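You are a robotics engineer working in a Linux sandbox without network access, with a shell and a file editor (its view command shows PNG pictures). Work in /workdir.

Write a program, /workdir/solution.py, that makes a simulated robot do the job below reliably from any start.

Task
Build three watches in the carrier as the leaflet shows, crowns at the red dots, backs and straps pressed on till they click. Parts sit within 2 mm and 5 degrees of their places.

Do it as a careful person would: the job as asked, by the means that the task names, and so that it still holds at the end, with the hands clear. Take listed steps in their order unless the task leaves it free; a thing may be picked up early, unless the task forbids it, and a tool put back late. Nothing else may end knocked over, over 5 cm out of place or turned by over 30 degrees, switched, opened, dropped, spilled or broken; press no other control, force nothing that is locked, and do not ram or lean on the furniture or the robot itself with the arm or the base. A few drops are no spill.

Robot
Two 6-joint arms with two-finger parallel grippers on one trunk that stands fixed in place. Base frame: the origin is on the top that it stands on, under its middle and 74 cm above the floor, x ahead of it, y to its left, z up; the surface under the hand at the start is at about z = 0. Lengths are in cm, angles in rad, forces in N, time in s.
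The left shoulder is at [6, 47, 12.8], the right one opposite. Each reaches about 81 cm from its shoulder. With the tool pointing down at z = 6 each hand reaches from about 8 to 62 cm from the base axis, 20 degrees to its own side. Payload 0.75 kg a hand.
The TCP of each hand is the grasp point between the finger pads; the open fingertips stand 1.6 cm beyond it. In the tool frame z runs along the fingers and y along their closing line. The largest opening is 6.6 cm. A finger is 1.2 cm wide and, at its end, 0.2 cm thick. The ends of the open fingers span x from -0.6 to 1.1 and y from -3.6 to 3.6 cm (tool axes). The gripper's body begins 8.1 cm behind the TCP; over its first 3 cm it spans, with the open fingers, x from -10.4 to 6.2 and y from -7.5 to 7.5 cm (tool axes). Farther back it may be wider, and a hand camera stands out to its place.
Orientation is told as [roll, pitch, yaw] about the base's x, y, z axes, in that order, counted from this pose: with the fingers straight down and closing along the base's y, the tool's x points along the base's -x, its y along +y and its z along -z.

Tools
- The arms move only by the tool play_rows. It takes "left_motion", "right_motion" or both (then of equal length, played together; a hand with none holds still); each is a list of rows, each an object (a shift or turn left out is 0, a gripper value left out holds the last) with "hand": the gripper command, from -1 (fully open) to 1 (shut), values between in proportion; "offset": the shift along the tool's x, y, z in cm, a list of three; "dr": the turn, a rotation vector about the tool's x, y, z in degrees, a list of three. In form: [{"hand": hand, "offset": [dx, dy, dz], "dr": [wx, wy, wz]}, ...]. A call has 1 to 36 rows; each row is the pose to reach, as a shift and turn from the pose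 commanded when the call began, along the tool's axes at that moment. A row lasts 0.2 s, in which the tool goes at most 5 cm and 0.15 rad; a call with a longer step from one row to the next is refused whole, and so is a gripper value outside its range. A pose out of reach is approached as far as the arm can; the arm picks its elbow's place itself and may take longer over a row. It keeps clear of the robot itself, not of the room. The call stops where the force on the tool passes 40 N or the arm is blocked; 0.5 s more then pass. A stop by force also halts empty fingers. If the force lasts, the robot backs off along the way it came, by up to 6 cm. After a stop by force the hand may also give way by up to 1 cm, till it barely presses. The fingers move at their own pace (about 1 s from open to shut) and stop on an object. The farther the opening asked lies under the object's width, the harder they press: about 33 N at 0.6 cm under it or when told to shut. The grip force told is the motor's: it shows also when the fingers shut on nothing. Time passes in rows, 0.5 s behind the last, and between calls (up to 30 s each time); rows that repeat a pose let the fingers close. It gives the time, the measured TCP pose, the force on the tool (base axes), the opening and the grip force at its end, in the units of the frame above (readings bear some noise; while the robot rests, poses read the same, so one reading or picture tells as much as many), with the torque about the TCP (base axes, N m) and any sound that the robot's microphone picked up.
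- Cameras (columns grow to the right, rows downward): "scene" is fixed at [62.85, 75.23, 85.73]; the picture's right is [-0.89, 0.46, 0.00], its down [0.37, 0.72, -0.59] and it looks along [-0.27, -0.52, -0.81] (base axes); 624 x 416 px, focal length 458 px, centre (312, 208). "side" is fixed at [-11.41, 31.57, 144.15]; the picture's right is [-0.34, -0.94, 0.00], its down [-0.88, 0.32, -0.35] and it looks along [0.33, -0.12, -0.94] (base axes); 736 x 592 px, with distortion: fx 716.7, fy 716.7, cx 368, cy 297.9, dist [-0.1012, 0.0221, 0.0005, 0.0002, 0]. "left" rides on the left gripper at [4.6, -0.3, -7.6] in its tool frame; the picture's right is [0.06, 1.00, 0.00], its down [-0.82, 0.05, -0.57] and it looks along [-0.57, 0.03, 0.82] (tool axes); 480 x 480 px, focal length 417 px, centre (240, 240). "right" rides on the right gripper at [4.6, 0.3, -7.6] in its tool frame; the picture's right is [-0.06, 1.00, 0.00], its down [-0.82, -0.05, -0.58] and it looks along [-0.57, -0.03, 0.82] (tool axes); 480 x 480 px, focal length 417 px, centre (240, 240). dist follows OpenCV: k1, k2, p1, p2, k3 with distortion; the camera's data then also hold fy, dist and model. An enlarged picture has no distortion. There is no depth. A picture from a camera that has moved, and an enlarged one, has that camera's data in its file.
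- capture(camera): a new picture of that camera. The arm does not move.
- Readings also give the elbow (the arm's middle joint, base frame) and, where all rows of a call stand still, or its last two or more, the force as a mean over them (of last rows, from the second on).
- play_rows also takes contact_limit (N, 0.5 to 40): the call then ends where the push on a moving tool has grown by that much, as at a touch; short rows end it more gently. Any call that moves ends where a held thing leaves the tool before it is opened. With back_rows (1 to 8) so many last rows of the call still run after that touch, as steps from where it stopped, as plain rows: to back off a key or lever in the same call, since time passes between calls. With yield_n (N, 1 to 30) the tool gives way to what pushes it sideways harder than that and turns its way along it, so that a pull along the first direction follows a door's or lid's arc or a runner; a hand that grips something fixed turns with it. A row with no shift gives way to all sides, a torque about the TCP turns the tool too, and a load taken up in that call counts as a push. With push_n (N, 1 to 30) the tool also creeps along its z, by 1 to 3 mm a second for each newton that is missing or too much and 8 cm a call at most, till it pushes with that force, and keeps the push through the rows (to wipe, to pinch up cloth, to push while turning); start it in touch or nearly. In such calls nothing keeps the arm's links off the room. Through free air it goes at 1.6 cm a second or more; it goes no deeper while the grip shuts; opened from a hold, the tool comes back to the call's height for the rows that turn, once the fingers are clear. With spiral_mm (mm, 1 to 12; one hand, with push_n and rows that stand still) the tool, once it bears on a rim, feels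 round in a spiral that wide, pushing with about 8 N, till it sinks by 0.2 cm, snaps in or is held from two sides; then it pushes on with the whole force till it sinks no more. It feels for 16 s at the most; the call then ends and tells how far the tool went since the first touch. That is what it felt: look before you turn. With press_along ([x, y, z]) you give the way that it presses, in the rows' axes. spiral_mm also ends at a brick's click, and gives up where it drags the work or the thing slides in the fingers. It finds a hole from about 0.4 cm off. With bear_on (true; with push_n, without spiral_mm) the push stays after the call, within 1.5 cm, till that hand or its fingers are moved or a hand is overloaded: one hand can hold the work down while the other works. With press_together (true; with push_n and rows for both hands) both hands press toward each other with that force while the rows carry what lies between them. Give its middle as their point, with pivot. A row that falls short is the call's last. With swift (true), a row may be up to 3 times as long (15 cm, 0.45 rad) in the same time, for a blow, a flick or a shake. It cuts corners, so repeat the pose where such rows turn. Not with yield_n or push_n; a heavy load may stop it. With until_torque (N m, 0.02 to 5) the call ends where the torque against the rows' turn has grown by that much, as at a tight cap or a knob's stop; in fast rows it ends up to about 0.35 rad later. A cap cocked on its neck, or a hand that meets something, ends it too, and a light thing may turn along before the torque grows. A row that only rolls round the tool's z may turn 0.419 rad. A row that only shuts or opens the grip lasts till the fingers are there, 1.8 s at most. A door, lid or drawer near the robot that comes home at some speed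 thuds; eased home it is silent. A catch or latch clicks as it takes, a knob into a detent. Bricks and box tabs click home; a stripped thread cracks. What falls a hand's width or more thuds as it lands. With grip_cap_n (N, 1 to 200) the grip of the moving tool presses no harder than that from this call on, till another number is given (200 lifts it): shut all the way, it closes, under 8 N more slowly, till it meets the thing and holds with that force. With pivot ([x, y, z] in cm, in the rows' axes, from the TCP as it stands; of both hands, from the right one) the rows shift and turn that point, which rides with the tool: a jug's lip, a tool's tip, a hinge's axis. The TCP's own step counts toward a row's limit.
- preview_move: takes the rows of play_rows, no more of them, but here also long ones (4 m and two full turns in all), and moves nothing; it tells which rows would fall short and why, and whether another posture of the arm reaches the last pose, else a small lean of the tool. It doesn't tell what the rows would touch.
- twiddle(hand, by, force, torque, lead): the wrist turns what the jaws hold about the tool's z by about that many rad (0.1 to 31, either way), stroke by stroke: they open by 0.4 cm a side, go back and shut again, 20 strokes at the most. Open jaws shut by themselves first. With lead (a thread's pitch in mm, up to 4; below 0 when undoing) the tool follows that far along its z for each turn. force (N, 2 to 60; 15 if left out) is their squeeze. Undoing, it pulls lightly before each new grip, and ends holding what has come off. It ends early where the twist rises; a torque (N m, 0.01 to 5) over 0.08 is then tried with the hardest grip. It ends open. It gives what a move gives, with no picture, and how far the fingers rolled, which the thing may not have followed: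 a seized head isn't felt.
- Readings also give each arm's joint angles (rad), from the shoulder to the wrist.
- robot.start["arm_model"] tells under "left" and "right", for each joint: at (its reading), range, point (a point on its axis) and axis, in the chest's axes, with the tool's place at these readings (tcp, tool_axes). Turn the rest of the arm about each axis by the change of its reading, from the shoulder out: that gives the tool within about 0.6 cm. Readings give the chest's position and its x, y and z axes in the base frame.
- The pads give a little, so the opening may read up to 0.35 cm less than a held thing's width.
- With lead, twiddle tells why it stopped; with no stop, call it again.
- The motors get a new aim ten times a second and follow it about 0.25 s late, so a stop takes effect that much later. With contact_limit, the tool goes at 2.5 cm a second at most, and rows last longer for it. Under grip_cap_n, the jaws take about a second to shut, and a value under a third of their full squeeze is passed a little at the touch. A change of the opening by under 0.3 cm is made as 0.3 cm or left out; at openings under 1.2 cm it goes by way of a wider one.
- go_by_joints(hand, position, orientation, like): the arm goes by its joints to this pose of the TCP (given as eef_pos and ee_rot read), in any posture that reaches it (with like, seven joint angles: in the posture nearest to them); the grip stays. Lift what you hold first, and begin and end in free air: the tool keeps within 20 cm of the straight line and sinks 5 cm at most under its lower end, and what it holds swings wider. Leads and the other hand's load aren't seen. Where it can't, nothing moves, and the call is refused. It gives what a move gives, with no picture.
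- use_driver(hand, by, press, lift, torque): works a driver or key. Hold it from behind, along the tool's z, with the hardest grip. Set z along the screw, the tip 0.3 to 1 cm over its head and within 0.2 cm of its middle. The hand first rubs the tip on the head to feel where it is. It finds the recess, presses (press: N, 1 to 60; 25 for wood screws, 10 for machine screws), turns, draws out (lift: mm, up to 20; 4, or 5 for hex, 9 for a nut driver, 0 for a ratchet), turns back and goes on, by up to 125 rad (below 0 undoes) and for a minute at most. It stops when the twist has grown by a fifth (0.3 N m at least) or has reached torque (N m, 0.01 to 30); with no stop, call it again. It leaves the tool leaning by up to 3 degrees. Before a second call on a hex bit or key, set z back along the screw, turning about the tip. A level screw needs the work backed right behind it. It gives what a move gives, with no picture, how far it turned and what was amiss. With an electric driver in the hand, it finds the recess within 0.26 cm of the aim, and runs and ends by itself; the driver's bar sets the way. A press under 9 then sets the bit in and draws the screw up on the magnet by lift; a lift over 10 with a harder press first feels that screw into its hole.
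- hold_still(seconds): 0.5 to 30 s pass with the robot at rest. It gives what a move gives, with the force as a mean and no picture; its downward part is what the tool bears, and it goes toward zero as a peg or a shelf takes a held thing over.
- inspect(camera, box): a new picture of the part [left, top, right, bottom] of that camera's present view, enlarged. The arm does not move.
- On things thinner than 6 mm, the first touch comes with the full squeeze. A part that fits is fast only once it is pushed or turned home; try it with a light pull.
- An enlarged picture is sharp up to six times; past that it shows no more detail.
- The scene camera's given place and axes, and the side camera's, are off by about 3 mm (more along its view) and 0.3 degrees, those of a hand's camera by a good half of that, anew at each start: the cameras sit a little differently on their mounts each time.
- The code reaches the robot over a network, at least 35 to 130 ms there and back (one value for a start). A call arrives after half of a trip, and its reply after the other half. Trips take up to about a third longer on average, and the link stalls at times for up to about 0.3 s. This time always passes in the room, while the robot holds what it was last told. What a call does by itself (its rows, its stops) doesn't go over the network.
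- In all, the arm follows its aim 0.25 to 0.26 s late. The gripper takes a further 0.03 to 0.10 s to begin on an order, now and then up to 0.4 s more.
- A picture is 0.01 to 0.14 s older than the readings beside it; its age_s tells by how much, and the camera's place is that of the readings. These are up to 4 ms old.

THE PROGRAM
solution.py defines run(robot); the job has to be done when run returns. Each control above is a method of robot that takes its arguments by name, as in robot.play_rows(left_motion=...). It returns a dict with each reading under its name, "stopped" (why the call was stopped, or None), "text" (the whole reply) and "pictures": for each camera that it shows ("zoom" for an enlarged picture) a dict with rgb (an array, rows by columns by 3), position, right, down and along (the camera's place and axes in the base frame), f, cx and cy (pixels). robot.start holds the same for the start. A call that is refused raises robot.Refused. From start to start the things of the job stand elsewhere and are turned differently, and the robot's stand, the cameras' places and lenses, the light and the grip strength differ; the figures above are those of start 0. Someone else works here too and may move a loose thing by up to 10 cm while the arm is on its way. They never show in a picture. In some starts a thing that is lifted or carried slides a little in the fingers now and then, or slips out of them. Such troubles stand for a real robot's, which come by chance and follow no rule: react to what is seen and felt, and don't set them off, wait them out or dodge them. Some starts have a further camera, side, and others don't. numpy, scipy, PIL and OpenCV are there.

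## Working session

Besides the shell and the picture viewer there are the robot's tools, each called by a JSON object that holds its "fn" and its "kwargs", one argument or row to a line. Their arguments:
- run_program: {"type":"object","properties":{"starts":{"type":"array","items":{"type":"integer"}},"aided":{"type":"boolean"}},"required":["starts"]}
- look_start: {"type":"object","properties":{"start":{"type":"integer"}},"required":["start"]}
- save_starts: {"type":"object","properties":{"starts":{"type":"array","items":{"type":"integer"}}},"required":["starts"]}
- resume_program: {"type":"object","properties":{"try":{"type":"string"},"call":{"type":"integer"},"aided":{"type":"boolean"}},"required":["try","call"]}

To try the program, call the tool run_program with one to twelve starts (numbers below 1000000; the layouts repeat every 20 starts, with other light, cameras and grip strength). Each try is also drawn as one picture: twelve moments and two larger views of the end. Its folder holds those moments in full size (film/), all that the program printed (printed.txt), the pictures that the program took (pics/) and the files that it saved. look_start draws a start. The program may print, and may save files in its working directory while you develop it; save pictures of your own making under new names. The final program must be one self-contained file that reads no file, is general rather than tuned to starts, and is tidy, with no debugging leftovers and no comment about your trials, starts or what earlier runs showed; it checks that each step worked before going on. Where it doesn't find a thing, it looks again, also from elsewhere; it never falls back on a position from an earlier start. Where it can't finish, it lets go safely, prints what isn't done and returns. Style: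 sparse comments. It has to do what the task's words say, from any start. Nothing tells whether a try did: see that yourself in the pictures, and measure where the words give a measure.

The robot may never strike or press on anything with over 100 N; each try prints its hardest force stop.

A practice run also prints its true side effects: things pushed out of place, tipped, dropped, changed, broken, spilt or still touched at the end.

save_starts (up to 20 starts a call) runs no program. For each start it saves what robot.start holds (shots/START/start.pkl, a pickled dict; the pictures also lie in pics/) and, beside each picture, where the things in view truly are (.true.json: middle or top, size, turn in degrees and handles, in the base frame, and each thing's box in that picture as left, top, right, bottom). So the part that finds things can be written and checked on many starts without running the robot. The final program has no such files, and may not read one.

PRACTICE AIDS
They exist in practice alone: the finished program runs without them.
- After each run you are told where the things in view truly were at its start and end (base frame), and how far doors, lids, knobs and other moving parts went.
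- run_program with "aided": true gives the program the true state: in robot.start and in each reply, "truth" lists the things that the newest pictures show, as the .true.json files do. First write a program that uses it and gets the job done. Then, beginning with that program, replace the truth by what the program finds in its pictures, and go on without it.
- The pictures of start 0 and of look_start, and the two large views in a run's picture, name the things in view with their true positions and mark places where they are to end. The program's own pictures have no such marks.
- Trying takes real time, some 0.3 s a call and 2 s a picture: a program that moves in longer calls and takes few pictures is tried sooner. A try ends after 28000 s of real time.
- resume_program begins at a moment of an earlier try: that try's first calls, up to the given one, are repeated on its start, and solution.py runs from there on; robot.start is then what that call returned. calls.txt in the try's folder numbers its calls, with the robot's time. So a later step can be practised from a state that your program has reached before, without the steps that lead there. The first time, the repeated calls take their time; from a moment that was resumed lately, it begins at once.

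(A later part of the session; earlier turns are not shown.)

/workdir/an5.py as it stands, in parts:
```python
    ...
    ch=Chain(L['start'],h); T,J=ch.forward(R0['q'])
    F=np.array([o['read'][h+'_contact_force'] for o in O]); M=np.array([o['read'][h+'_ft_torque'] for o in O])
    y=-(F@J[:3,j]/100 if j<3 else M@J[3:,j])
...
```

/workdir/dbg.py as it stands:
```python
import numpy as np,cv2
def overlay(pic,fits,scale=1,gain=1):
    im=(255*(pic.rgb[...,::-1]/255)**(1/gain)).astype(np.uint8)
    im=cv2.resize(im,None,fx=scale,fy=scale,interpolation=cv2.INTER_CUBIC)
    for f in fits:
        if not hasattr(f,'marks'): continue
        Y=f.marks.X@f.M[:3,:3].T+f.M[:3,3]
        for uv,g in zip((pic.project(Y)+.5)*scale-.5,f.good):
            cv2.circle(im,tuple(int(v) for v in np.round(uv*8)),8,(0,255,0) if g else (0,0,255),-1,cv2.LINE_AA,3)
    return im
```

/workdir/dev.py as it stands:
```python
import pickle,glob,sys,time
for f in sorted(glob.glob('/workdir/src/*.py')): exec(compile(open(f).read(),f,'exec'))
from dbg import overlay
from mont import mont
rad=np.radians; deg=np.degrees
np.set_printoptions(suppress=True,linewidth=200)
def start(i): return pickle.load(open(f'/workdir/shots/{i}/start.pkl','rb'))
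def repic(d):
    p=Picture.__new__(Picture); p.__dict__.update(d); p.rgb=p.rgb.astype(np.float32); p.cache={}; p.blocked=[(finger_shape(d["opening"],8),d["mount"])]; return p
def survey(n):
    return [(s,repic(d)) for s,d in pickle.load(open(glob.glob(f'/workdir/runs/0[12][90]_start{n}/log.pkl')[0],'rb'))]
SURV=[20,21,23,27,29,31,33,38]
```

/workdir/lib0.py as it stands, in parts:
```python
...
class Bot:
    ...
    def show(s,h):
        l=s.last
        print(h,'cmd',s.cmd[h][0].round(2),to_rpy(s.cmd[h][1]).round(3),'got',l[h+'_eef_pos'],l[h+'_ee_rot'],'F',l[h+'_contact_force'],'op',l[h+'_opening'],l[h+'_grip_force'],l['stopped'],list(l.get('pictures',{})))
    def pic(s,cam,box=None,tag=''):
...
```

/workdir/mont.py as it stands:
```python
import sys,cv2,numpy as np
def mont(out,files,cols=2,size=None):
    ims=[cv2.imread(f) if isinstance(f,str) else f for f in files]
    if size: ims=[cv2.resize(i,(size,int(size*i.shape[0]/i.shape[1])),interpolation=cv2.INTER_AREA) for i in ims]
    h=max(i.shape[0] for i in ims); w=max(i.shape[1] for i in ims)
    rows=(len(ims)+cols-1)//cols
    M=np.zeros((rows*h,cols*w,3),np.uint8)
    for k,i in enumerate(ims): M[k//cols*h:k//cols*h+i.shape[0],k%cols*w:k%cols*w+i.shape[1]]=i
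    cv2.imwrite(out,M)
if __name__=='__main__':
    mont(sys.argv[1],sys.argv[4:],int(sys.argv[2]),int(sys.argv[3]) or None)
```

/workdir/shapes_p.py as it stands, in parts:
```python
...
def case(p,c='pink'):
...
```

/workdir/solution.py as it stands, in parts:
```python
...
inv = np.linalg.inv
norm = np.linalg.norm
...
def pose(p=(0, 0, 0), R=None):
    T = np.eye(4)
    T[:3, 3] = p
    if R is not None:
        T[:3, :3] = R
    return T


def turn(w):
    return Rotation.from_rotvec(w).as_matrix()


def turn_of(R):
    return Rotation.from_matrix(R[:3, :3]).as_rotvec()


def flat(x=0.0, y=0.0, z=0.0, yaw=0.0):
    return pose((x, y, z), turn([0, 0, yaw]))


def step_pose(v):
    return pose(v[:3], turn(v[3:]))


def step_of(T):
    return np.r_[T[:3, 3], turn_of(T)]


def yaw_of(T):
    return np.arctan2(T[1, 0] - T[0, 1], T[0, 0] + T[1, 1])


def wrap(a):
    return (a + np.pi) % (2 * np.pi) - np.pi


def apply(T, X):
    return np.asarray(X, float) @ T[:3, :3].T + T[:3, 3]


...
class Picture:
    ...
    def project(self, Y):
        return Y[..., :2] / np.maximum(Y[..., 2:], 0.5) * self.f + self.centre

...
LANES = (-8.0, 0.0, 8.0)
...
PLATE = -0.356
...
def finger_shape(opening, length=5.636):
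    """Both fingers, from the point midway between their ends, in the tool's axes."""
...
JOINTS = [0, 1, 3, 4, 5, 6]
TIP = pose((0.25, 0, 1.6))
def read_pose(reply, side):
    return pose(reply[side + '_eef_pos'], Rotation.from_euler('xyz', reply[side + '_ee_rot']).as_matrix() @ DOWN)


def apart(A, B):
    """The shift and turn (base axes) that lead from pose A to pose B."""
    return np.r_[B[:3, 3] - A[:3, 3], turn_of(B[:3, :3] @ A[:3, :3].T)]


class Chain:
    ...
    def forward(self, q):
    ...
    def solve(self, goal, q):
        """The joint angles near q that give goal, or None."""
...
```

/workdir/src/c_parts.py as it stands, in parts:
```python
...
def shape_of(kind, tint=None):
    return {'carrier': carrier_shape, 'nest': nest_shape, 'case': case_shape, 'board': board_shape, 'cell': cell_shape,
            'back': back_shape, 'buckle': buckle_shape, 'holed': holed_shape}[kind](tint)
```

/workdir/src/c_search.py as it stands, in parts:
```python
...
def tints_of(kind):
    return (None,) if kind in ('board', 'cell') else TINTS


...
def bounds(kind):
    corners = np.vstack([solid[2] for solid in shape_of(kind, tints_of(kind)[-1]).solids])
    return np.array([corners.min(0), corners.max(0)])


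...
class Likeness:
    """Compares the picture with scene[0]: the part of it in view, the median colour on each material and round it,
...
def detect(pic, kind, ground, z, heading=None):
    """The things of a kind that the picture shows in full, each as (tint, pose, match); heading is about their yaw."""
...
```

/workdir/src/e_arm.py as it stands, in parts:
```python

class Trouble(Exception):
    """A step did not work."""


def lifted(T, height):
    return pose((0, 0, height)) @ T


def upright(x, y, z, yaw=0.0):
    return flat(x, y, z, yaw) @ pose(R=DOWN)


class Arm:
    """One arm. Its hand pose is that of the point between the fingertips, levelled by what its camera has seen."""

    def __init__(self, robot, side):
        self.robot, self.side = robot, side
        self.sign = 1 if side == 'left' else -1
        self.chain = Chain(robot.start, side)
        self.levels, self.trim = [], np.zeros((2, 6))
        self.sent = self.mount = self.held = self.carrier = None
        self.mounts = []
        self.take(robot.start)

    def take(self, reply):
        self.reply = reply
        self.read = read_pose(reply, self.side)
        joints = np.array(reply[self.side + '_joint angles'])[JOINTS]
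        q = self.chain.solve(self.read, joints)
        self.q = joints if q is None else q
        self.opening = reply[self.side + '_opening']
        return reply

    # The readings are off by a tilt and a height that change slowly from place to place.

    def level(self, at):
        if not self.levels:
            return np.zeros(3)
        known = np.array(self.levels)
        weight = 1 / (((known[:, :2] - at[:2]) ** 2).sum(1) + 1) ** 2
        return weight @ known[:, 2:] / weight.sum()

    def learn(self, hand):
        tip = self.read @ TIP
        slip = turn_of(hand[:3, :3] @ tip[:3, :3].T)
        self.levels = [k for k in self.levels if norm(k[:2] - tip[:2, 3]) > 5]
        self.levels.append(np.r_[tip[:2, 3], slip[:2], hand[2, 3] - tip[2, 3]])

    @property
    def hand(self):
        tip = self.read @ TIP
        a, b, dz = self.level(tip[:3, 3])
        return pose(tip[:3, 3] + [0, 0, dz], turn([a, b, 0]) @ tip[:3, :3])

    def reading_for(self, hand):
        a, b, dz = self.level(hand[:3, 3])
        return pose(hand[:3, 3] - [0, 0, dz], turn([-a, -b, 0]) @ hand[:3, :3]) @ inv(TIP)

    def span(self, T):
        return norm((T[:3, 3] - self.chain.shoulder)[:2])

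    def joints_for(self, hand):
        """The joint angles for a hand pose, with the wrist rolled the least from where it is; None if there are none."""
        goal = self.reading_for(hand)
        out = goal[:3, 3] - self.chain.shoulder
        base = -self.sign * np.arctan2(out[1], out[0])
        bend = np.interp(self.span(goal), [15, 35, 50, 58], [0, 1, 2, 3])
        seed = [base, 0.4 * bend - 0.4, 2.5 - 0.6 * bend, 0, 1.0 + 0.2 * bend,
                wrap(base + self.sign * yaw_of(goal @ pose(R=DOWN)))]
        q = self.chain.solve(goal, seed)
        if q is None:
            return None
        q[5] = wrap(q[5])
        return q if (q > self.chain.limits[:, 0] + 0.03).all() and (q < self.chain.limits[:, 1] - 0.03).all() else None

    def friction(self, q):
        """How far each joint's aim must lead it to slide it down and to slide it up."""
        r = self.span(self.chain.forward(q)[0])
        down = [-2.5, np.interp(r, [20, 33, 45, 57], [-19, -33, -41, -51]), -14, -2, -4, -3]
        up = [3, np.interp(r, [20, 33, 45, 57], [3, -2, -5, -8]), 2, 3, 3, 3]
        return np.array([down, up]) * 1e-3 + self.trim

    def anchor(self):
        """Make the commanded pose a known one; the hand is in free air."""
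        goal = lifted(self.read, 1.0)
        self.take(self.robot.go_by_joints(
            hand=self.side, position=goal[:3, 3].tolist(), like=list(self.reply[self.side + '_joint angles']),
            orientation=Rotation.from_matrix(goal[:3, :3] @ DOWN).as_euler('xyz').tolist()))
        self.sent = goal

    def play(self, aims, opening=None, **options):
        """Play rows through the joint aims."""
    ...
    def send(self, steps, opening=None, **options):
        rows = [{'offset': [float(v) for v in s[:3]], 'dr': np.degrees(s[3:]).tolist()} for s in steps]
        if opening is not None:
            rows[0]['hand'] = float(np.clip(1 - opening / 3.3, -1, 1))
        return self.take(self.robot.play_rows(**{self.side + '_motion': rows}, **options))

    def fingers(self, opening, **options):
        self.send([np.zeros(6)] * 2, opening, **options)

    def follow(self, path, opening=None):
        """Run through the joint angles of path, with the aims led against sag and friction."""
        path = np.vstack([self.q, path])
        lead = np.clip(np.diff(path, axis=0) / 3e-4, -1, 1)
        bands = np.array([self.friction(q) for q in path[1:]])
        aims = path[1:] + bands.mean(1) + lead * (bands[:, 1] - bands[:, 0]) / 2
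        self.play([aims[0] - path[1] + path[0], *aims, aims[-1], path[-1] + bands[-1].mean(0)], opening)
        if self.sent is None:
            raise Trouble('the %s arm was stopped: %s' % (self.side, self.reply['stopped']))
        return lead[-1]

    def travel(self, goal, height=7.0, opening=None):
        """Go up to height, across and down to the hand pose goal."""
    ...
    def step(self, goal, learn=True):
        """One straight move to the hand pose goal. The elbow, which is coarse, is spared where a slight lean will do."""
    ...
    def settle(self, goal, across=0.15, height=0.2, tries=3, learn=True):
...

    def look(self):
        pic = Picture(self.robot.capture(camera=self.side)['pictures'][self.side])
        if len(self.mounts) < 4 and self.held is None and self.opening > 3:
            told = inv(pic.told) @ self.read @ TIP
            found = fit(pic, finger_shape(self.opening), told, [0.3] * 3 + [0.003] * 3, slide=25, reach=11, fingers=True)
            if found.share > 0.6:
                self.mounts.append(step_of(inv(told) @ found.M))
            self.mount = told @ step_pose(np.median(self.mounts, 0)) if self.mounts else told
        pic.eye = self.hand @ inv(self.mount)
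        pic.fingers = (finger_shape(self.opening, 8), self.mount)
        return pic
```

View /workdir/v/a.png

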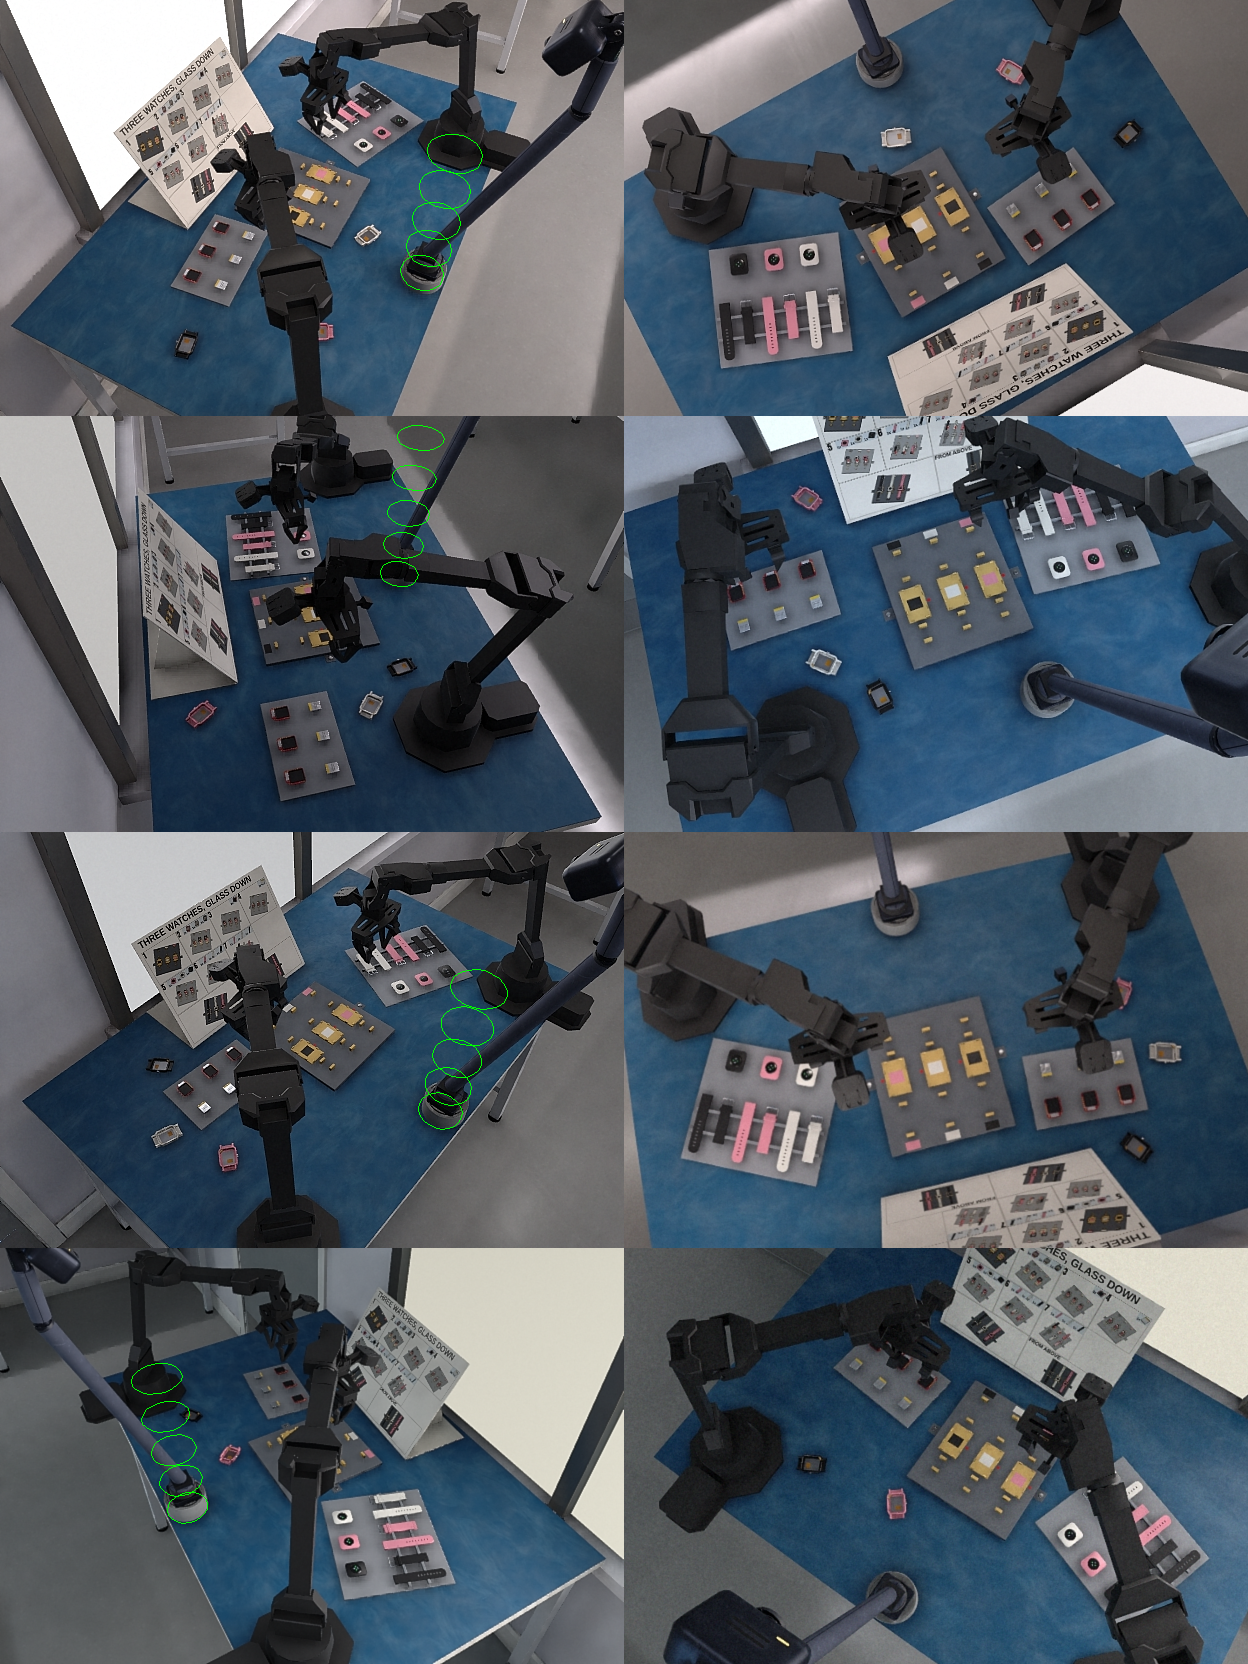

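```bash
cd /workdir && python - <<'E'
s=open('src/e_arm.py').read()
a=s.index("class Arm:"); b=s.index("    def span(")
s=s[:a]+'''class Arm:
    """One arm. Its hand pose is that of the point between the fingertips, levelled by what its camera has seen."""

    def __init__(self, robot, side):
        self.robot, self.side = robot, side
        self.sign = 1 if side == 'left' else -1
        self.chain = Chain(robot.start, side)
        self.levels, self.carriers, self.mounts = [], [], []
        self.trim = np.zeros((2, 6))
        self.sent = self.held = self.grasp = None
        self.parked = False
        self.take(robot.start)
        self.socket = inv(Picture(robot.start['pictures'][side]).told) @ self.read
        self.mount = self.socket @ TIP

    def take(self, reply):
        self.reply = reply
        self.opening = reply[self.side + '_opening']
        self.note(read_pose(reply, self.side), np.array(reply[self.side + '_joint angles'])[JOINTS])
        return reply

    def note(self, read, joints):
        q = self.chain.solve(read, joints)
        self.read, self.q = read, joints if q is None else q

    # The readings are off by a tilt that changes slowly from place to place.

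    def level(self, at):
        if not self.levels:
            return np.eye(3)
        known = np.array(self.levels)
        weight = 1 / (((known[:, :2] - at[:2]) ** 2).sum(1) + 1) ** 2
        return turn([*(weight @ known[:, 2:] / weight.sum()), 0])

    def learn(self, pic, M):
        """Level the hand by a thing that lies flat, at M in the picture; gives the thing's pose."""
        tip = self.read @ TIP
        up = (tip @ inv(self.mount) @ M)[:3, 2]
        self.levels = [k for k in self.levels if norm(k[:2] - tip[:2, 3]) > 5]
        self.levels.append(np.r_[tip[:2, 3], np.arcsin([up[1], -up[0]])])
        pic.eye = self.hand @ inv(self.mount)
        T = pic.eye @ M
        return flat(*T[:3, 3], yaw_of(T))

    @property
    def hand(self):
        tip = self.read @ TIP
        return pose(tip[:3, 3], self.level(tip[:3, 3]) @ tip[:3, :3])

    def reading_for(self, hand):
        return pose(hand[:3, 3], self.level(hand[:3, 3]).T @ hand[:3, :3]) @ inv(TIP)

    def carrier(self, near=None):
        """The carrier's pose as this arm saw it from the nearest place."""
        at = (self.hand if near is None else near)[:3, 3]
        return min(self.carriers, key=lambda k: norm(k[0] - at))[1]

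    def note_carrier(self, T):
        at = self.hand[:3, 3]
        self.carriers = [k for k in self.carriers if norm(k[0] - at) > 5] + [(at, T)]

'''+s[b:]
a=s.index("    def look(")
s=s[:a]+'''    def press(self, force):
        """Press straight down on what lies just under the fingertips, and ease off again."""
        start = self.q
        J = self.chain.forward(start)[1]
        give = 0.01 * J[:3].T @ self.level(self.hand[:3, 3]).T @ [0, 0, -force] / STIFFNESS
        rest = start + self.friction(start).mean(0)
        ramp = np.linspace(0, 1, int(force / 2.5) + 1)[1:]
        self.play([rest + give * s for s in [*ramp, 1, 1, 1]])
        heard = 'click' in self.reply['text']
        if self.sent is not None:
            self.play([rest + give * s for s in (0.75, 0.5, 0.25, 0, 0)])
        return heard

    def look(self):
        pic = Picture(self.robot.capture(camera=self.side)['pictures'][self.side])
        self.note(pic.told @ self.socket, self.q)
        if len(self.mounts) < 3 and self.opening > 6.4:
            told = self.socket @ TIP
            found = max((fit(pic, finger_shape(OPEN), told @ pose((0, 0, z)), [0.3] * 3 + [0.003] * 3, slide=25,
                             reach=16, fingers=True) for z in (-0.3, 0.3)), key=lambda f: f.count)
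            if found.share > 0.75:
                self.mounts.append(step_of(inv(told) @ found.M))
                self.mount = told @ step_pose(np.median(self.mounts, 0))
        pic.eye = self.hand @ inv(self.mount)
        pic.blocked = [(finger_shape(self.opening, 8), self.mount)]
        return pic
'''
s=s.replace('''class Trouble(Exception):''','''OPEN = 6.6
STIFFNESS = np.array([80, 80, 80, 10, 10, 10.0])


class Trouble(Exception):''')
s=s.replace("        if self.sent is None:\n            self.anchor()\n        here,","        if self.sent is None:\n            self.anchor()\n        self.parked = False\n        here,")
open('src/e_arm.py','w').write(s)
E
cat > src/g_job.py <<'E'


# ---------------------------------------------------------------- the job

class Kind:
    """How a kind of part is handled. Heights at the seat count from the seated pose."""

    def __init__(self, side, ground, z, base, seat, grip, turns, width, room, squeeze, entry, release):
        self.side, self.ground, self.z = side, ground, z
        self.base, self.seat = base, pose(seat)
        self.grip, self.turns = grip, np.radians(turns)
        self.width, self.room, self.squeeze = width, room, squeeze
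        self.entry, self.release = entry, release


KINDS = {
    'case': Kind('left', 'mat', 0.0, None, (0, 0, 0), (0, 0, 0.58), (0, 180), 4.6, 1.0, 10, 0.36, (-0.1, 0.15)),
    'board': Kind('left', 'tray', 1.3, 'case', (0, 0, 0.3), (0, -0.349, 0.1), (90, -90), 2.57, 0.32, 8, 0.75, (0.33, 0.65)),
    'cell': Kind('left', 'tray', 1.3, 'board', (0, -0.349, 0.12), (0, 0, 0.15), (90, -90), 2.05, 0.9, 6, 0.26, (-0.1, 0.25)),
    'back': Kind('right', 'tray', 1.3, 'case', (0, 0, 0.8), (0, 0, 0.12), (180, 0, 90), 4.5, 0.9, 8, 0.25, (-0.1, 0.3)),
    'buckle': Kind('right', 'tray', 1.0, 'case', (0, -2.35, 0.325), (0, -1.8, 0.3), (90,), 2.2, 1.0, 10, 0.63, (-0.1, 0.4)),
    'holed': Kind('right', 'tray', 1.0, 'case', (0, 2.35, 0.325), (0, 1.8, 0.25), (90,), 2.2, 1.0, 10, 0.63, (-0.1, 0.4)),
}
PRESSED = {'back': (0, 0, 0.6), 'buckle': (0, -0.8, 0.6), 'holed': (0, 0.8, 0.6)}
SPARE = {'case': (-9, 8.6), 'board': (-10, -6.5, 8.6), 'cell': (-10, -6.5, 8.6), 'back': (-9.8, -6.5, 8.6),
         'buckle': (-3.3, 14.5), 'holed': (-12.2, 2.8)}
VIEWS = {'left': [(38, 20, 0), (36, 44, 0), (17, 14, -90), (17, 33, -150), (53, 42, 0), (30, 58, 40), (26, 28, 0),
                  (29, 3, 0), (14, 0, -90), (46, 30, 0), (20, 64, 90)],
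         'right': [(27, -24, 0), (28, -44, 0), (22, -33, 30), (36, -34, 0), (36, -50, 0), (24, -14, 0), (34, -16, 0),
                   (20, -48, 60), (20, -24, 60), (28, -60, -30), (29, -3, 0)]}
BODY = np.array([[x, k * y, -z] for k in (-1, 1)
                 for x, y, z in ((-10.6, 3, 10), (-10.6, 3, 16), (-2.5, 7.5, 10), (2.5, 7.5, 10), (6.5, 2.5, 10))])
CARRY = 5.5


def leaning(hand, degrees):
    return hand @ pose(R=turn([0, -np.radians(degrees), 0]))


def heading_of(hand):
    return np.arctan2(-hand[0, 1], hand[1, 1])


class Part:
    def __init__(self, name, lane, tint):
        self.name, self.kind, self.lane = name, KINDS[name], lane
        self.tint = tint if tints_of(name)[0] else None
        self.label = '%s of the %s watch' % (name + ' strap' * (name in ('buckle', 'holed')), tint)
        self.shape = shape_of(name, self.tint)
        self.at = self.last = self.base = None
        self.done = False

    @property
    def seat(self):
        return (pose((self.lane, 0, 0)) if self.base is None else self.base.at) @ self.kind.seat

    def grips(self):
        for k, yaw in enumerate(self.kind.turns):
            for lean in (0, 6, -6, 12, -12, 18, -18):
                yield leaning(upright(*self.kind.grip, yaw), lean), 0.1 * k + (lean / 19) ** 2

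    def width(self, grip):
        return 3.8 if self.name == 'back' and abs(grip[0, 1]) > 0.7 else self.kind.width

    def fault(self):
        """How far it is from its seat: sideways, in height, in tilt and in yaw."""
        off = inv(self.seat) @ self.at
        return norm(off[:2, 3]), off[2, 3], norm(turn_of(off)[:2]), abs(yaw_of(off))


class Job:
    def __init__(self, robot):
        self.arms = {side: Arm(robot, side) for side in ('left', 'right')}
        self.parts, self.shots, self.gone = [], [], []
        self.carrier = self.shape = None
        self.fresh = {side: list(views) for side, views in VIEWS.items()}

    def other(self, arm):
        return self.arms['right' if arm.side == 'left' else 'left']

    # ------------------------------------------------------------ moving about

    def hazard(self, arm, hand):
        """How far the gripper's body would come into the room of the leaflet, the pole or the arm's own foot."""
        x, y, z = apply(hand, BODY).T
        depth = [6 - np.hypot(x, y), 11 - norm(np.c_[x, y] - arm.chain.shoulder[:2], axis=1)]
        if self.carrier is not None:
            depth.append(np.minimum(x - self.carrier[0, 3] - 21.5 - 0.55 * z, 36 - np.abs(y)) / 3)
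        return max(0, np.max(depth))

    def strain(self, arm, hand, rise=3.0):
        """How awkward a hand pose is for an arm."""
        q = arm.joints_for(hand) if arm.span(hand) < 67 else None
        if q is None or (rise and arm.joints_for(lifted(hand, rise)) is None):
            return np.inf
        return (5 * max(0, 1.25 - q[2]) ** 2 + 12 * max(0, 0.9 - q[2]) + 4 * max(0, abs(q[5]) - 2.7)
                + self.hazard(arm, hand))

    def park(self, arm):
        if not arm.parked:
            self.go(arm, upright(26, 42 * arm.sign, 20), alone=False)
            arm.parked = True

    def go(self, arm, goal, opening=None, height=CARRY, alone=True):
        if alone:
            self.park(self.other(arm))
        if self.carrier is not None and (norm(apart(arm.hand, goal)[:3]) > 12 or norm(apart(arm.hand, goal)[3:]) > 0.6):
            # Beside the leaflet the hand comes and goes without turning.
            for T in (arm.hand, goal):
                if T[0, 3] > self.carrier[0, 3] + 18:
                    via = pose((self.carrier[0, 3] + 11, T[1, 3] + 3 * arm.sign, max(T[2, 3], height)), T[:3, :3])
                    if arm.joints_for(via) is not None:
                        arm.travel(via, height, opening)
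        arm.travel(goal, height, opening)

    def view(self, arm, x, y, heading, height):
        """The best hand pose from which to look at a place, or None."""
        options = []
        for swing in np.radians([0, 30, -30, 60, -60, 90, -90, 135, -135, 180]):
            for lean in (0, 12):
                back = (0.38 + 0.025 * lean) * height
                hand = leaning(flat(x, y, height, heading + swing) @ upright(-back, 0, 0), lean)
                options.append((self.strain(arm, hand, 0) + 0.8 * abs(swing) + lean / 30, hand))
            if min(cost for cost, _ in options) < 0.8 * abs(swing) + 0.3:
                break
        cost, hand = min(options, key=lambda option: option[0])
        return hand if cost < 8 else None

    def shoot(self, arm, x, y, heading, height=23.0):
        hand = self.view(arm, x, y, heading, height)
        if hand is None:
            return None
        self.go(arm, hand, OPEN)
        pic = arm.look()
        pic.found, pic.arm = {}, arm
        self.shots.append(pic)
        return pic

    # ------------------------------------------------------------ the carrier

    def find_carrier(self):
        plain = shape_of('carrier', ('other',) * 3)
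        labels = [[], [], []]
        for arm in (self.arms['right'], self.arms['left']):
            places = [(30, 3 * arm.sign), (30, 14 * arm.sign), (22, 5 * arm.sign), (38, 5 * arm.sign), (30, -6 * arm.sign)]
            if self.carrier is not None:
                places.insert(0, apply(self.carrier, (-4 * arm.sign, 0, 0))[:2])
            for x, y in places:
                pic = self.shoot(arm, x, y, 0.0, 19.0)
                nests = detect(pic, 'nest', 'plate', 1.4, -np.pi / 2) if pic else []
                fits = [fit(pic, plain, inv(pic.eye) @ T @ pose((-lane, 0, 0)), [1, 1, 1, 0.06, 0.06, 0.06], pic.blocked,
                            reach=16) for _, T, _ in nests[:2] for lane in LANES]
                best = max(fits, key=lambda f: f.count * f.share, default=None)
                if best is not None and best.share > 0.7:
                    self.carrier = arm.learn(pic, best.M)
                    arm.note_carrier(self.carrier)
                    for seen, lane in zip(labels, LANES):
                        like = Likeness(pic, [(shape_of('nest', 'pink'), best.M @ pose((lane, 0, 0)))] + pic.blocked)
                        if like.shown > 0.5 and 'pink' in like.colours:
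                            seen.append((like.rosy['pink'], like.colours['pink'].sum() / like.colours['gold'].sum()))
                    if arm.side == 'right' or all(labels):
                        break
        if not (all(labels) and all(arm.carriers for arm in self.arms.values())):
            raise Trouble('the carrier was not found')
        rosy, light = np.array([np.max(seen, 0) for seen in labels]).T
        pink = rosy.argmax()
        black = min((k for k in range(3) if k != pink), key=lambda k: light[k])
        tints = tuple('pink' if k == pink else 'black' if k == black else 'white' for k in range(3))
        self.shape = shape_of('carrier', tints)
        # Pink goes first, since in a glare it may pass for white.
        for name, kind in KINDS.items():
            for k in sorted(range(3), key=lambda k: tints[k] != 'pink'):
                part = Part(name, LANES[k], tints[k])
                part.base = next((p for p in self.parts if p.lane == part.lane and p.name == kind.base), None)
                self.parts.append(part)

    def scene(self, arm, pic, M, but=None):
        """All that a picture shows, with the carrier at M."""
        things = [(p.shape, M @ p.at) for p in self.parts if p.at is not None and p is not but]
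        if arm.held not in (None, but):
            things.append((arm.held.shape, arm.mount @ arm.grasp))
        return things + [(self.shape, M)] * (but is not self) + pic.blocked

    def sight(self, arm, rough=False):
        """Look at the carrier and at what the hand holds; gives the picture, with the carrier's pose in it."""
        pic = arm.look()
        M = inv(pic.eye) @ arm.carrier()
        if rough:
            for slide in (30, 60):
                f = fit(pic, self.shape, M, [1, 1, 1, 0.06, 0.06, 0.06], self.scene(arm, pic, M, self), slide=slide, reach=16)
                if f.share > 0.6:
                    break
            M = f.M
        if arm.held:
            self.check_grasp(arm, pic, self.scene(arm, pic, M, arm.held))
        f = fit(pic, self.shape, M, [1, 1, 1, 0.03, 0.03, 0.03], self.scene(arm, pic, M, self), slide=8, reach=5.5)
        if f.share < 0.6 or f.count < 40:
            raise Trouble('the carrier is not where it was')
        arm.note_carrier(arm.learn(pic, f.M))
        pic.M = f.M
        return pic

    def check_grasp(self, arm, pic, others):
        part = arm.held
        for slide, doubt, reach in ((10, 1, 5.5), (40, 4, 16)):
            f = fit(pic, part.shape, arm.mount @ arm.grasp, np.array([0.15] * 3 + [0.025] * 3) * doubt, others, 'plate',
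                    slide, reach)
            if f.share > 0.6:
                arm.grasp = inv(arm.mount) @ f.M
                return
        raise Trouble('the %s is not in the fingers as it was' % part.label)

    def measure(self, arm, pic, part, doubt, slide=8):
        """Fit a part that lies on the carrier; says whether it showed."""
        f = fit(pic, part.shape, pic.M @ part.at, doubt, self.scene(arm, pic, pic.M, part), 'plate', slide,
                5.5 if slide < 12 else 11)
        if f.share > 0.6 and f.count > 25:
            part.at = inv(pic.M) @ f.M
            return True
        return False

    def shift_watch(self, arm, pic, lane):
        """The case has some play in its nest, and what is in it goes along."""
        case, *inside = [p for p in self.parts if p.lane == lane and p.done]
        before = case.at
        if self.measure(arm, pic, case, [0.1, 0.1, 0.003, 0.001, 0.001, 0.02]):
            for part in inside:
                part.at = case.at @ inv(before) @ part.at

    # ------------------------------------------------------------ finding a part

    def sightings(self, pic, part, wide=False):
        heading = None if wide or part.name == 'case' else yaw_of(self.carrier)
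        key = part.name, wide
        if key not in pic.found:
            grounds = (('mat', 0.0), ('tray', 1.1)) if wide else ((part.kind.ground, part.kind.z),)
            pic.found[key] = [s for ground, z in grounds for s in detect(pic, part.name, ground, z, heading)]
        age = self.shots.index(pic)
        taken = [xy for name, xy, when in self.gone if name == part.name and when > age]
        taken += [(pic.arm.carrier() @ p.at)[:2, 3] for p in self.parts if p.name == part.name and p.done]
        for tint, T, _ in pic.found[key]:
            printed = part.name != 'case' and T[0, 3] > self.carrier[0, 3] + 21 and abs(T[1, 3]) < 40
            if tint == part.tint and not printed and all(norm(T[:2, 3] - xy) > 3 for xy in taken):
                T = flat(*T[:3, 3], yaw_of(T))
                if part.name == 'back' and abs(wrap(yaw_of(T) - yaw_of(self.carrier))) > np.pi / 2:
                    T = T @ flat(yaw=np.pi)
                yield T

    def guesses(self, part):
        """Where the part may lie: as seen before, else as seen in new pictures, at last from all sides."""
        side = part.kind.side
        if part.last is None:
            for pic in self.shots[::-1]:
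                if pic.arm.side == side:
                    yield from self.sightings(pic, part)
        while part.last is None and self.fresh[side]:
            x, y, heading = self.fresh[side].pop(0)
            pic = self.shoot(self.arms[side], x, y, np.radians(heading))
            if pic:
                yield from self.sightings(pic, part)
        views = [(arm, x, y, np.radians(h)) for arm in self.arms.values() for x, y, h in VIEWS[arm.side]]
        if part.last is None:
            views.sort(key=lambda v: v[0].side != side)
        else:
            views.sort(key=lambda v: norm(v[1:3] - part.last))
            arm = min(self.arms.values(), key=lambda arm: norm(part.last - arm.chain.shoulder[:2]))
            views[:0] = [(arm, *part.last, h) for h in np.radians([0, 70, -70])]
        for arm, x, y, heading in views:
            pic = self.shoot(arm, x, y, heading + 0.25, 20.0)
            if pic:
                yield from self.sightings(pic, part)
                yield from self.sightings(pic, part, wide=True)

    def find(self, part):
        """The pose of a part, checked from close by."""
        for guess in self.guesses(part):
            plan = self.plan(part, lambda arm: guess)
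            if plan is None:
                continue
            arm, grip, _ = plan
            middle = apply(guess, bounds(part.name).mean(0))
            self.gone.append((part.name, guess[:2, 3], len(self.shots)))
            pic = self.shoot(arm, *middle[:2], heading_of(guess @ grip), 13.0)
            if pic:
                for wide in (False, True):
                    seen = sorted(self.sightings(pic, part, wide), key=lambda T: norm(apart(T, guess)[:2]))
                    if seen:
                        self.gone.append((part.name, seen[0][:2, 3], len(self.shots)))
                        return seen[0]
            if part.tint:
                part.last = middle[:2]
        raise Trouble('the %s was not found' % part.label)

    # ------------------------------------------------------------ planning

    def on_carrier(self, arm, at):
        return arm.carrier(self.carrier @ at) @ at

    def spare_places(self, part):
        taken = [p.at[:2, 3] for p in self.parts if p.at is not None and not p.done and p is not part]
        spots = [pose((x, y, PLATE)) for x in (-4, 4) for y in SPARE[part.name]]
        return [T for T in spots if all(norm(T[:2, 3] - xy) > 7 for xy in taken)]

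    def best_grip(self, arm, part, poses):
        best = np.inf, None
        for grip, cost in part.grips():
            for T in poses:
                if cost < best[0]:
                    cost += self.strain(arm, T @ grip)
            if cost < best[0]:
                best = cost, grip
        return best

    def plan(self, part, where):
        """The arm and the grip for a part that lies at where(arm), and the spare place, if it cannot go to its seat."""
        options = []
        for arm in self.arms.values():
            cost, grip = self.best_grip(arm, part, [where(arm), self.on_carrier(arm, part.seat)])
            options.append((cost, arm, grip, None))
        if min(option[0] for option in options) > 1.2:
            for spot in self.spare_places(part):
                for arm in self.arms.values():
                    cost, grip = self.best_grip(arm, part, [where(arm), self.on_carrier(arm, spot)])
                    for second in self.arms.values() if cost < 20 else ():
                        more = self.best_grip(second, part, [self.on_carrier(second, T) for T in (spot, part.seat)])[0]
                        options.append((cost + more + (1.2 if part.at is None else 4), arm, grip, spot))
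        cost, *plan = min(options, key=lambda option: option[0])
        return plan if cost < 30 else None

    # ------------------------------------------------------------ handling

    def servo(self, arm, observe, goal, across, low, high, tries=4, learn=True):
        """Move until a look shows the hand at goal(): within across sideways, and between low and high over it."""
        for _ in range(tries):
            arm.settle(goal(), across * 0.7, min(-low, high) * 0.7, 3 if learn else 1, learn)
            observe()
            miss = apart(goal(), arm.hand)
            if norm(miss[:2]) < across and low < miss[2] < high and abs(miss[5]) < 0.025 and norm(miss[3:5]) < 0.05:
                return True
        return False

    def pick(self, arm, part, grip, T):
        """Take a part that lies about at T."""
        kind, width = part.kind, part.width(grip)
        where = [T]

        def observe(rough=False):
            if part.at is not None:
                pic = self.sight(arm, rough)
                if not self.measure(arm, pic, part, [0.2, 0.2, 0.05, 0.02, 0.02, 0.05], 15 if rough else 8):
                    part.at, part.last = None, where[0][:2, 3]
                    raise Trouble('the %s is not where it was put' % part.label)
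                where[0] = arm.carrier() @ part.at
                return
            pic = arm.look()
            tilt = 0.04 if rough else 0.015
            f = fit(pic, part.shape, inv(pic.eye) @ where[0], [1, 1, 1, tilt, tilt, 0.1], pic.blocked, kind.ground,
                    35 if rough else 10, 11 if rough else 5.5)
            if f.share < 0.55:
                raise Trouble('the %s is not where it was seen' % part.label)
            where[0] = arm.learn(pic, f.M)

        part.last = T[:2, 3]
        clear = bounds(part.name)[1, 2] - kind.grip[2] + 0.35
        self.go(arm, lifted(T @ grip, 3.0), min(OPEN, width + 2.5))
        observe(True)
        arm.fingers(width + kind.room)
        close = min(0.15, kind.room / 4)
        if not self.servo(arm, observe, lambda: lifted(where[0] @ grip, clear), close, -0.25, 0.4):
            raise Trouble('the hand did not come to rest over the %s' % part.label)
        sink = 0.08 if part.name == 'board' else 0
        if not self.servo(arm, observe, lambda: lifted(where[0] @ grip, -sink), close + 0.12, -0.2, 0.1 + sink, 3, False):
            raise Trouble('the fingers did not get down round the %s' % part.label)
        grasp = inv(arm.hand) @ where[0]
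        arm.fingers(0, grip_cap_n=kind.squeeze)
        if abs(arm.opening - width + 0.1) > 0.3:
            arm.fingers(width + kind.room)
            raise Trouble('the fingers missed the %s' % part.label)
        square = np.zeros(6)
        square[1] = -(grasp @ grip)[1, 3]
        square[[3, 5]] = -turn_of(grasp @ grip)[[0, 2]]
        arm.held, arm.grasp, part.at = part, step_pose(square) @ grasp, None
        arm.step(lifted(arm.hand, 1.5), False)

    def put(self, arm, spot):
        """Set the held part into its seat, or onto a spare place of the carrier."""
        part, kind = arm.held, arm.held.kind
        entry, (low, high) = (kind.entry, kind.release) if spot is None else (1.0, (-0.15, 0.15))
        width = arm.opening

        def goal(height):
            at = part.seat if spot is None else spot
            return lifted(self.on_carrier(arm, at), height) @ inv(arm.grasp)

        self.go(arm, goal(3.0))
        self.sight(arm, True)
        across = 0.07 if spot is None else 0.2
        aim = (low + high) / 2
        for attempt in range(4):
            self.servo(arm, lambda: self.sight(arm), lambda: goal(entry + 0.35), across, -0.25, 0.3)
            if self.servo(arm, lambda: self.sight(arm), lambda: goal(aim), across + 0.08, low - aim, high - aim, 2, False):
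                break
        else:
            raise Trouble('the %s did not go down into its place' % part.label)
        at = inv(arm.carrier()) @ arm.hand @ arm.grasp
        arm.fingers(kind.width + 0.35 if part.name in ('board', 'cell') else width + 0.8)
        at[2, 3] = (part.seat if spot is None else spot)[2, 3]
        part.at, arm.held = at, None
        arm.step(lifted(arm.hand, 1.5), False)
        self.inspect(arm, part)

    def inspect(self, arm, part):
        """Look at a part that was let go."""
        here = arm.hand
        back = 4.0 if part.name == 'holed' else 1.0
        hand = flat(0, 0, 2.0) @ pose(-back * np.array([np.cos(heading_of(here)), np.sin(heading_of(here)), 0])) @ here
        self.go(arm, hand if arm.joints_for(hand) is not None else here, OPEN, 0)
        pic = self.sight(arm)
        if part.base:
            self.shift_watch(arm, pic, part.lane)
        if not (self.measure(arm, pic, part, [0.2, 0.2, 0.2, 0.05, 0.05, 0.05])
                or self.measure(arm, pic, part, [0.5, 0.5, 0.4, 0.2, 0.2, 0.2], 30)):
            part.at, part.last = None, here[:2, 3]
            raise Trouble('the %s is not where it was let go' % part.label)

    def press(self, part):
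        """Press a back or a strap home with the shut fingers."""
        options = [(self.strain(arm, self.on_carrier(arm, part.seat) @ hand) + (lean / 15) ** 2 + arm.parked
                    + 0.2 * abs(wrap(heading_of(self.carrier @ hand) - heading_of(arm.hand))), arm, hand)
                   for arm in self.arms.values() for yaw in part.kind.turns for lean in (0, 6, -6, 12, -12)
                   for hand in [leaning(upright(*PRESSED[part.name], yaw), lean)]]
        _, arm, hand = min(options, key=lambda option: option[0])

        def goal(height):
            return lifted(self.on_carrier(arm, part.seat) @ hand, height)

        self.go(arm, goal(2.5), 0, 4.5)
        self.sight(arm, True)
        self.servo(arm, lambda: self.sight(arm), lambda: goal(0.7), 0.1, -0.25, 0.3, 3)
        arm.step(goal(-0.05), False)
        clicked = any(arm.press(force) for force in (16, 24, 32))
        self.free(arm)
        arm.step(goal(1.5), False)
        self.inspect(arm, part)
        return clicked

    def free(self, arm):
        """Get the hand back into free air after a stop."""
        if arm.sent is None:
            for _ in range(4):
                if arm.hand[2, 3] > 4.5:
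                    break
                arm.send([np.r_[arm.hand[2, :3] * k, 0, 0, 0] for k in (0.7, 1.4, 2.1, 2.1)])
            arm.anchor()

    def install(self, part):
        for attempt in range(8):
            try:
                if part.at is None or not self.near_seat(part):
                    T = self.find(part) if part.at is None else None
                    where = lambda arm: self.on_carrier(arm, part.at) if T is None else T
                    plan = self.plan(part, where)
                    if plan is None:
                        raise Trouble('the %s is out of reach' % part.label)
                    arm, grip, spot = plan
                    self.pick(arm, part, grip, where(arm))
                    self.put(arm, spot)
                if self.near_seat(part) and (part.name not in PRESSED or self.press(part)):
                    part.done = True
                    return
            except Trouble as trouble:
                print(trouble)
                self.recover(part)

    def near_seat(self, part):
        side, height, tilt, yaw = part.fault()
        if part.name in PRESSED:
            return side < 0.16 and height < 0.45 and yaw < 0.07
        return side < 0.17 and height < 0.14 and tilt < 0.06 and yaw < 0.07

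    def recover(self, part):
        for arm in self.arms.values():
            if not arm.parked:
                self.free(arm)
                arm.step(lifted(arm.hand, 1.5), False)
            if arm.held:
                raise SystemError('holding')

    def run(self):
        self.find_carrier()
        for part in self.parts:
            if part.base is None or part.base.done:
                self.install(part)
        for arm in self.arms.values():
            self.park(arm)
E
cat > hooks.py <<'E'


# ================= development hooks
import pickle, time, sys, traceback
np.set_printoptions(suppress=True, linewidth=200)
_T0 = time.time(); _fit = fit; _fits = []; _n = [0]; _job = [None]; _LOG = []
def say(*a): print('[%4.0f]' % max(x.reply.get('clock', 0) for x in _job[0].arms.values()), *a)
def _name(shape):
    j = _job[0]
    if shape is j.shape: return 'carrier'
    return next((p.name for p in j.parts if p.shape is shape), '?')
def fit(pic, shape, M0, doubt, others=(), ground='mat', slide=0, reach=8, **k):
    f = _fit(pic, shape, M0, doubt, others, ground, slide, reach, **k)
    if sys._getframe(1).f_code.co_name not in ('attempt',) and hasattr(pic, 'eye') and _job[0].shape is not None:
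        d = step_of(inv(M0) @ f.M)
        if VERBOSE: say('    fit p%d %s share %.2f n %d err %.2f moved' % (pic.n, _name(shape), f.share, f.count, f.error), np.round(d[:3], 2), np.round(np.degrees(d[3:]), 1))
        pic.fits = [g for g in getattr(pic, 'fits', []) if g[0] is not shape] + [(shape, f)]
        _LOG.append(dict(n=pic.n, name=_name(shape), M0=M0, M=f.M, doubt=doubt, ground=ground, slide=slide, reach=reach, share=f.share, tint=next((p.tint for p in _job[0].parts if p.shape is shape), None),
                         others=[(_name(s), next((p.tint for p in _job[0].parts if p.shape is s), None), M) for s, M in others], opening=pic.opening))
        im = pic.rgb[..., ::-1].astype(np.uint8).copy()
        for _, g in pic.fits:
            if hasattr(g, 'marks'):
                for uv, ok in zip(pic.project(apply(g.M, g.marks.X)), g.good):
                    cv2.circle(im, tuple(int(v) for v in np.round(uv * 8)), 6, (0, 255, 0) if ok else (0, 0, 255), -1, cv2.LINE_AA, 3)
        cv2.imwrite('o%03d.jpg' % pic.n, im[::-1, ::-1], [cv2.IMWRITE_JPEG_QUALITY, 92])
    return f
_look = Arm.look; _PICS = []
def _look2(self):
    pic = _look(self); _n[0] += 1; pic.n = _n[0]; pic.opening = self.opening
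    _PICS.append(dict(n=pic.n, side=self.side, png=cv2.imencode('.png', pic.rgb.astype(np.uint8))[1], f=pic.f, centre=pic.centre, size=pic.size, told=pic.told, eye=pic.eye, mount=self.mount, opening=self.opening))
    return pic
Arm.look = _look2
def _trace(cls, name, show):
    old = getattr(cls, name)
    def new(self, *a, **k):
        try:
            r = old(self, *a, **k)
        except Trouble as e:
            say('  !', name, e); raise
        show(self, r, *a, **k); return r
    setattr(cls, name, new)
def _p(T): return np.round(np.r_[T[:3, 3], np.degrees(yaw_of(T))], 2)
def _s(T): d = step_of(T); return '%s %s' % (np.round(d[:3], 2), np.round(np.degrees(d[3:]), 1))
def _servo(self, r, arm, observe, goal, *a, **k):
    m = apart(goal(), arm.hand); say('  servo', r, 'p%d' % _n[0], np.round(m[:3], 2), np.round(np.degrees(m[3:]), 1), 'r %.0f' % arm.span(arm.hand))
_trace(Job, 'servo', _servo)
_trace(Job, 'find', lambda s, r, part: say('FOUND', part.label, _p(r), 'p%d' % _n[0]))
_trace(Job, 'pick', lambda s, r, arm, part, grip, T: say(' picked', part.label, arm.side, 'heading %.0f lean %.0f' % (np.degrees(heading_of(grip)), np.degrees(np.arccos(-grip[2, 2]))), 'opening', arm.opening, arm.reply[arm.side + '_grip_force'], _s(arm.grasp @ grip)))
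_trace(Job, 'put', lambda s, r, arm, spot: say(' put', 'seat' if spot is None else spot[:2, 3]))
_trace(Job, 'inspect', lambda s, r, arm, part: say(' inspect', part.label, 'p%d' % _n[0], _s(inv(part.seat) @ part.at)))
_trace(Job, 'install', lambda s, r, part: say('INSTALL', part.label, part.done, 'real %.0f' % (time.time() - _T0)))
_trace(Job, 'press', lambda s, r, part: say(' pressed', part.label, r))
_trace(Job, 'find_carrier', lambda s, r: say('carrier', _p(s.carrier), [p.label for p in s.parts[:3]]))
_send = Arm.send
def _send2(self, steps, opening=None, **o):
    r = _send(self, steps, opening, **o)
    if r['stopped'] or any(w in r['text'] for w in ('click', 'thud', 'sound', 'crack')): say('   EVENT', r['stopped'], [l for l in r['text'].split('\n') if any(w in l for w in ('click', 'thud', 'sound', 'crack'))])
    if sys._getframe(2).f_code.co_name == 'press': say('   press', r[self.side + '_contact_force'], _p(self.hand), np.round(self.q, 3), np.round(self.chain.solve(self.sent, self.q) - self.q, 4) if self.sent is not None else None)
    return r
Arm.send = _send2
def _main(robot, body):
    job = _job[0] = Job(robot)
    try:
        body(job)
    except BaseException:
        traceback.print_exc(file=sys.stdout)
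    finally:
        pickle.dump((_PICS, _LOG), open('log.pkl', 'wb'))
        print('real', time.time() - _T0)
E
cat > body.py <<'E'
VERBOSE=True
def body(job):
    job.find_carrier()
    for part in job.parts:
        if part.tint=='black' or part.lane==-8: 
            job.install(part)
            if not part.done: break
def run(robot): _main(robot, body)
E
cat > mk.sh <<'E'
cd /workdir; cat src/*.py hooks.py body.py > solution.py; python -c "import solution"
E
sh mk.sh; python - <<'E'
from dev import *
class R: start=start(2)
a=Arm(R,'left')
for r in (20,30,40,45,50,52,54,56,57,58,59):
    h=upright(6+r*.5,47-r*.866,2); q=a.joints_for(h); J=a.chain.forward(q)[1][:3]/100; C=J@np.diag(1/STIFFNESS)@J.T; F=inv(C)@[0,0,-.01]
    print(r,np.round(q,2),np.round(F,2))
print(np.round(leaning(upright(0,0,0),12)[:3,2],2),heading_of(upright(0,0,0,.5)),a.chain.limits.T)
E
```

```text
20 [ 1.04 -0.28  2.57  0.    0.85  1.04] [  1.35  -2.28 -11.88]
30 [1.04 0.03 2.23 0.   0.88 1.04] [ 0.86 -1.48 -6.94]
40 [1.04 0.31 1.83 0.   1.01 1.04] [ 0.6  -1.02 -4.23]
45 [1.04 0.45 1.59 0.   1.1  1.04] [ 0.51 -0.87 -3.4 ]
50 [1.04 0.61 1.32 0.   1.21 1.04] [ 0.44 -0.75 -2.77]
52 [1.04 0.68 1.19 0.   1.27 1.04] [ 0.41 -0.71 -2.56]
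54 [1.04 0.76 1.05 0.   1.34 1.04] [ 0.38 -0.66 -2.38]
56 [1.04 0.85 0.88 0.   1.42 1.04] [ 0.36 -0.61 -2.21]
57 [1.04 0.9  0.77 0.   1.47 1.04] [ 0.34 -0.59 -2.13]
58 [1.04 0.97 0.64 0.   1.53 1.04] [ 0.32 -0.56 -2.05]
59 [1.04 1.06 0.46 0.   1.62 1.04] [ 0.3  -0.52 -1.97]
[ 0.21  0.   -0.98] 0.5 [[-3.05433 -1.81514  0.03491 -3.05433 -1.8326  -3.05433]
 [ 3.05433  1.22173  3.10669  3.05433  2.19911  3.05433]]
```

```bash
cd /workdir && sed -i "s/if part.tint=='black' or part.lane==-8: /if part.lane==0:/" body.py && sh mk.sh
```

```text
(no output)
```

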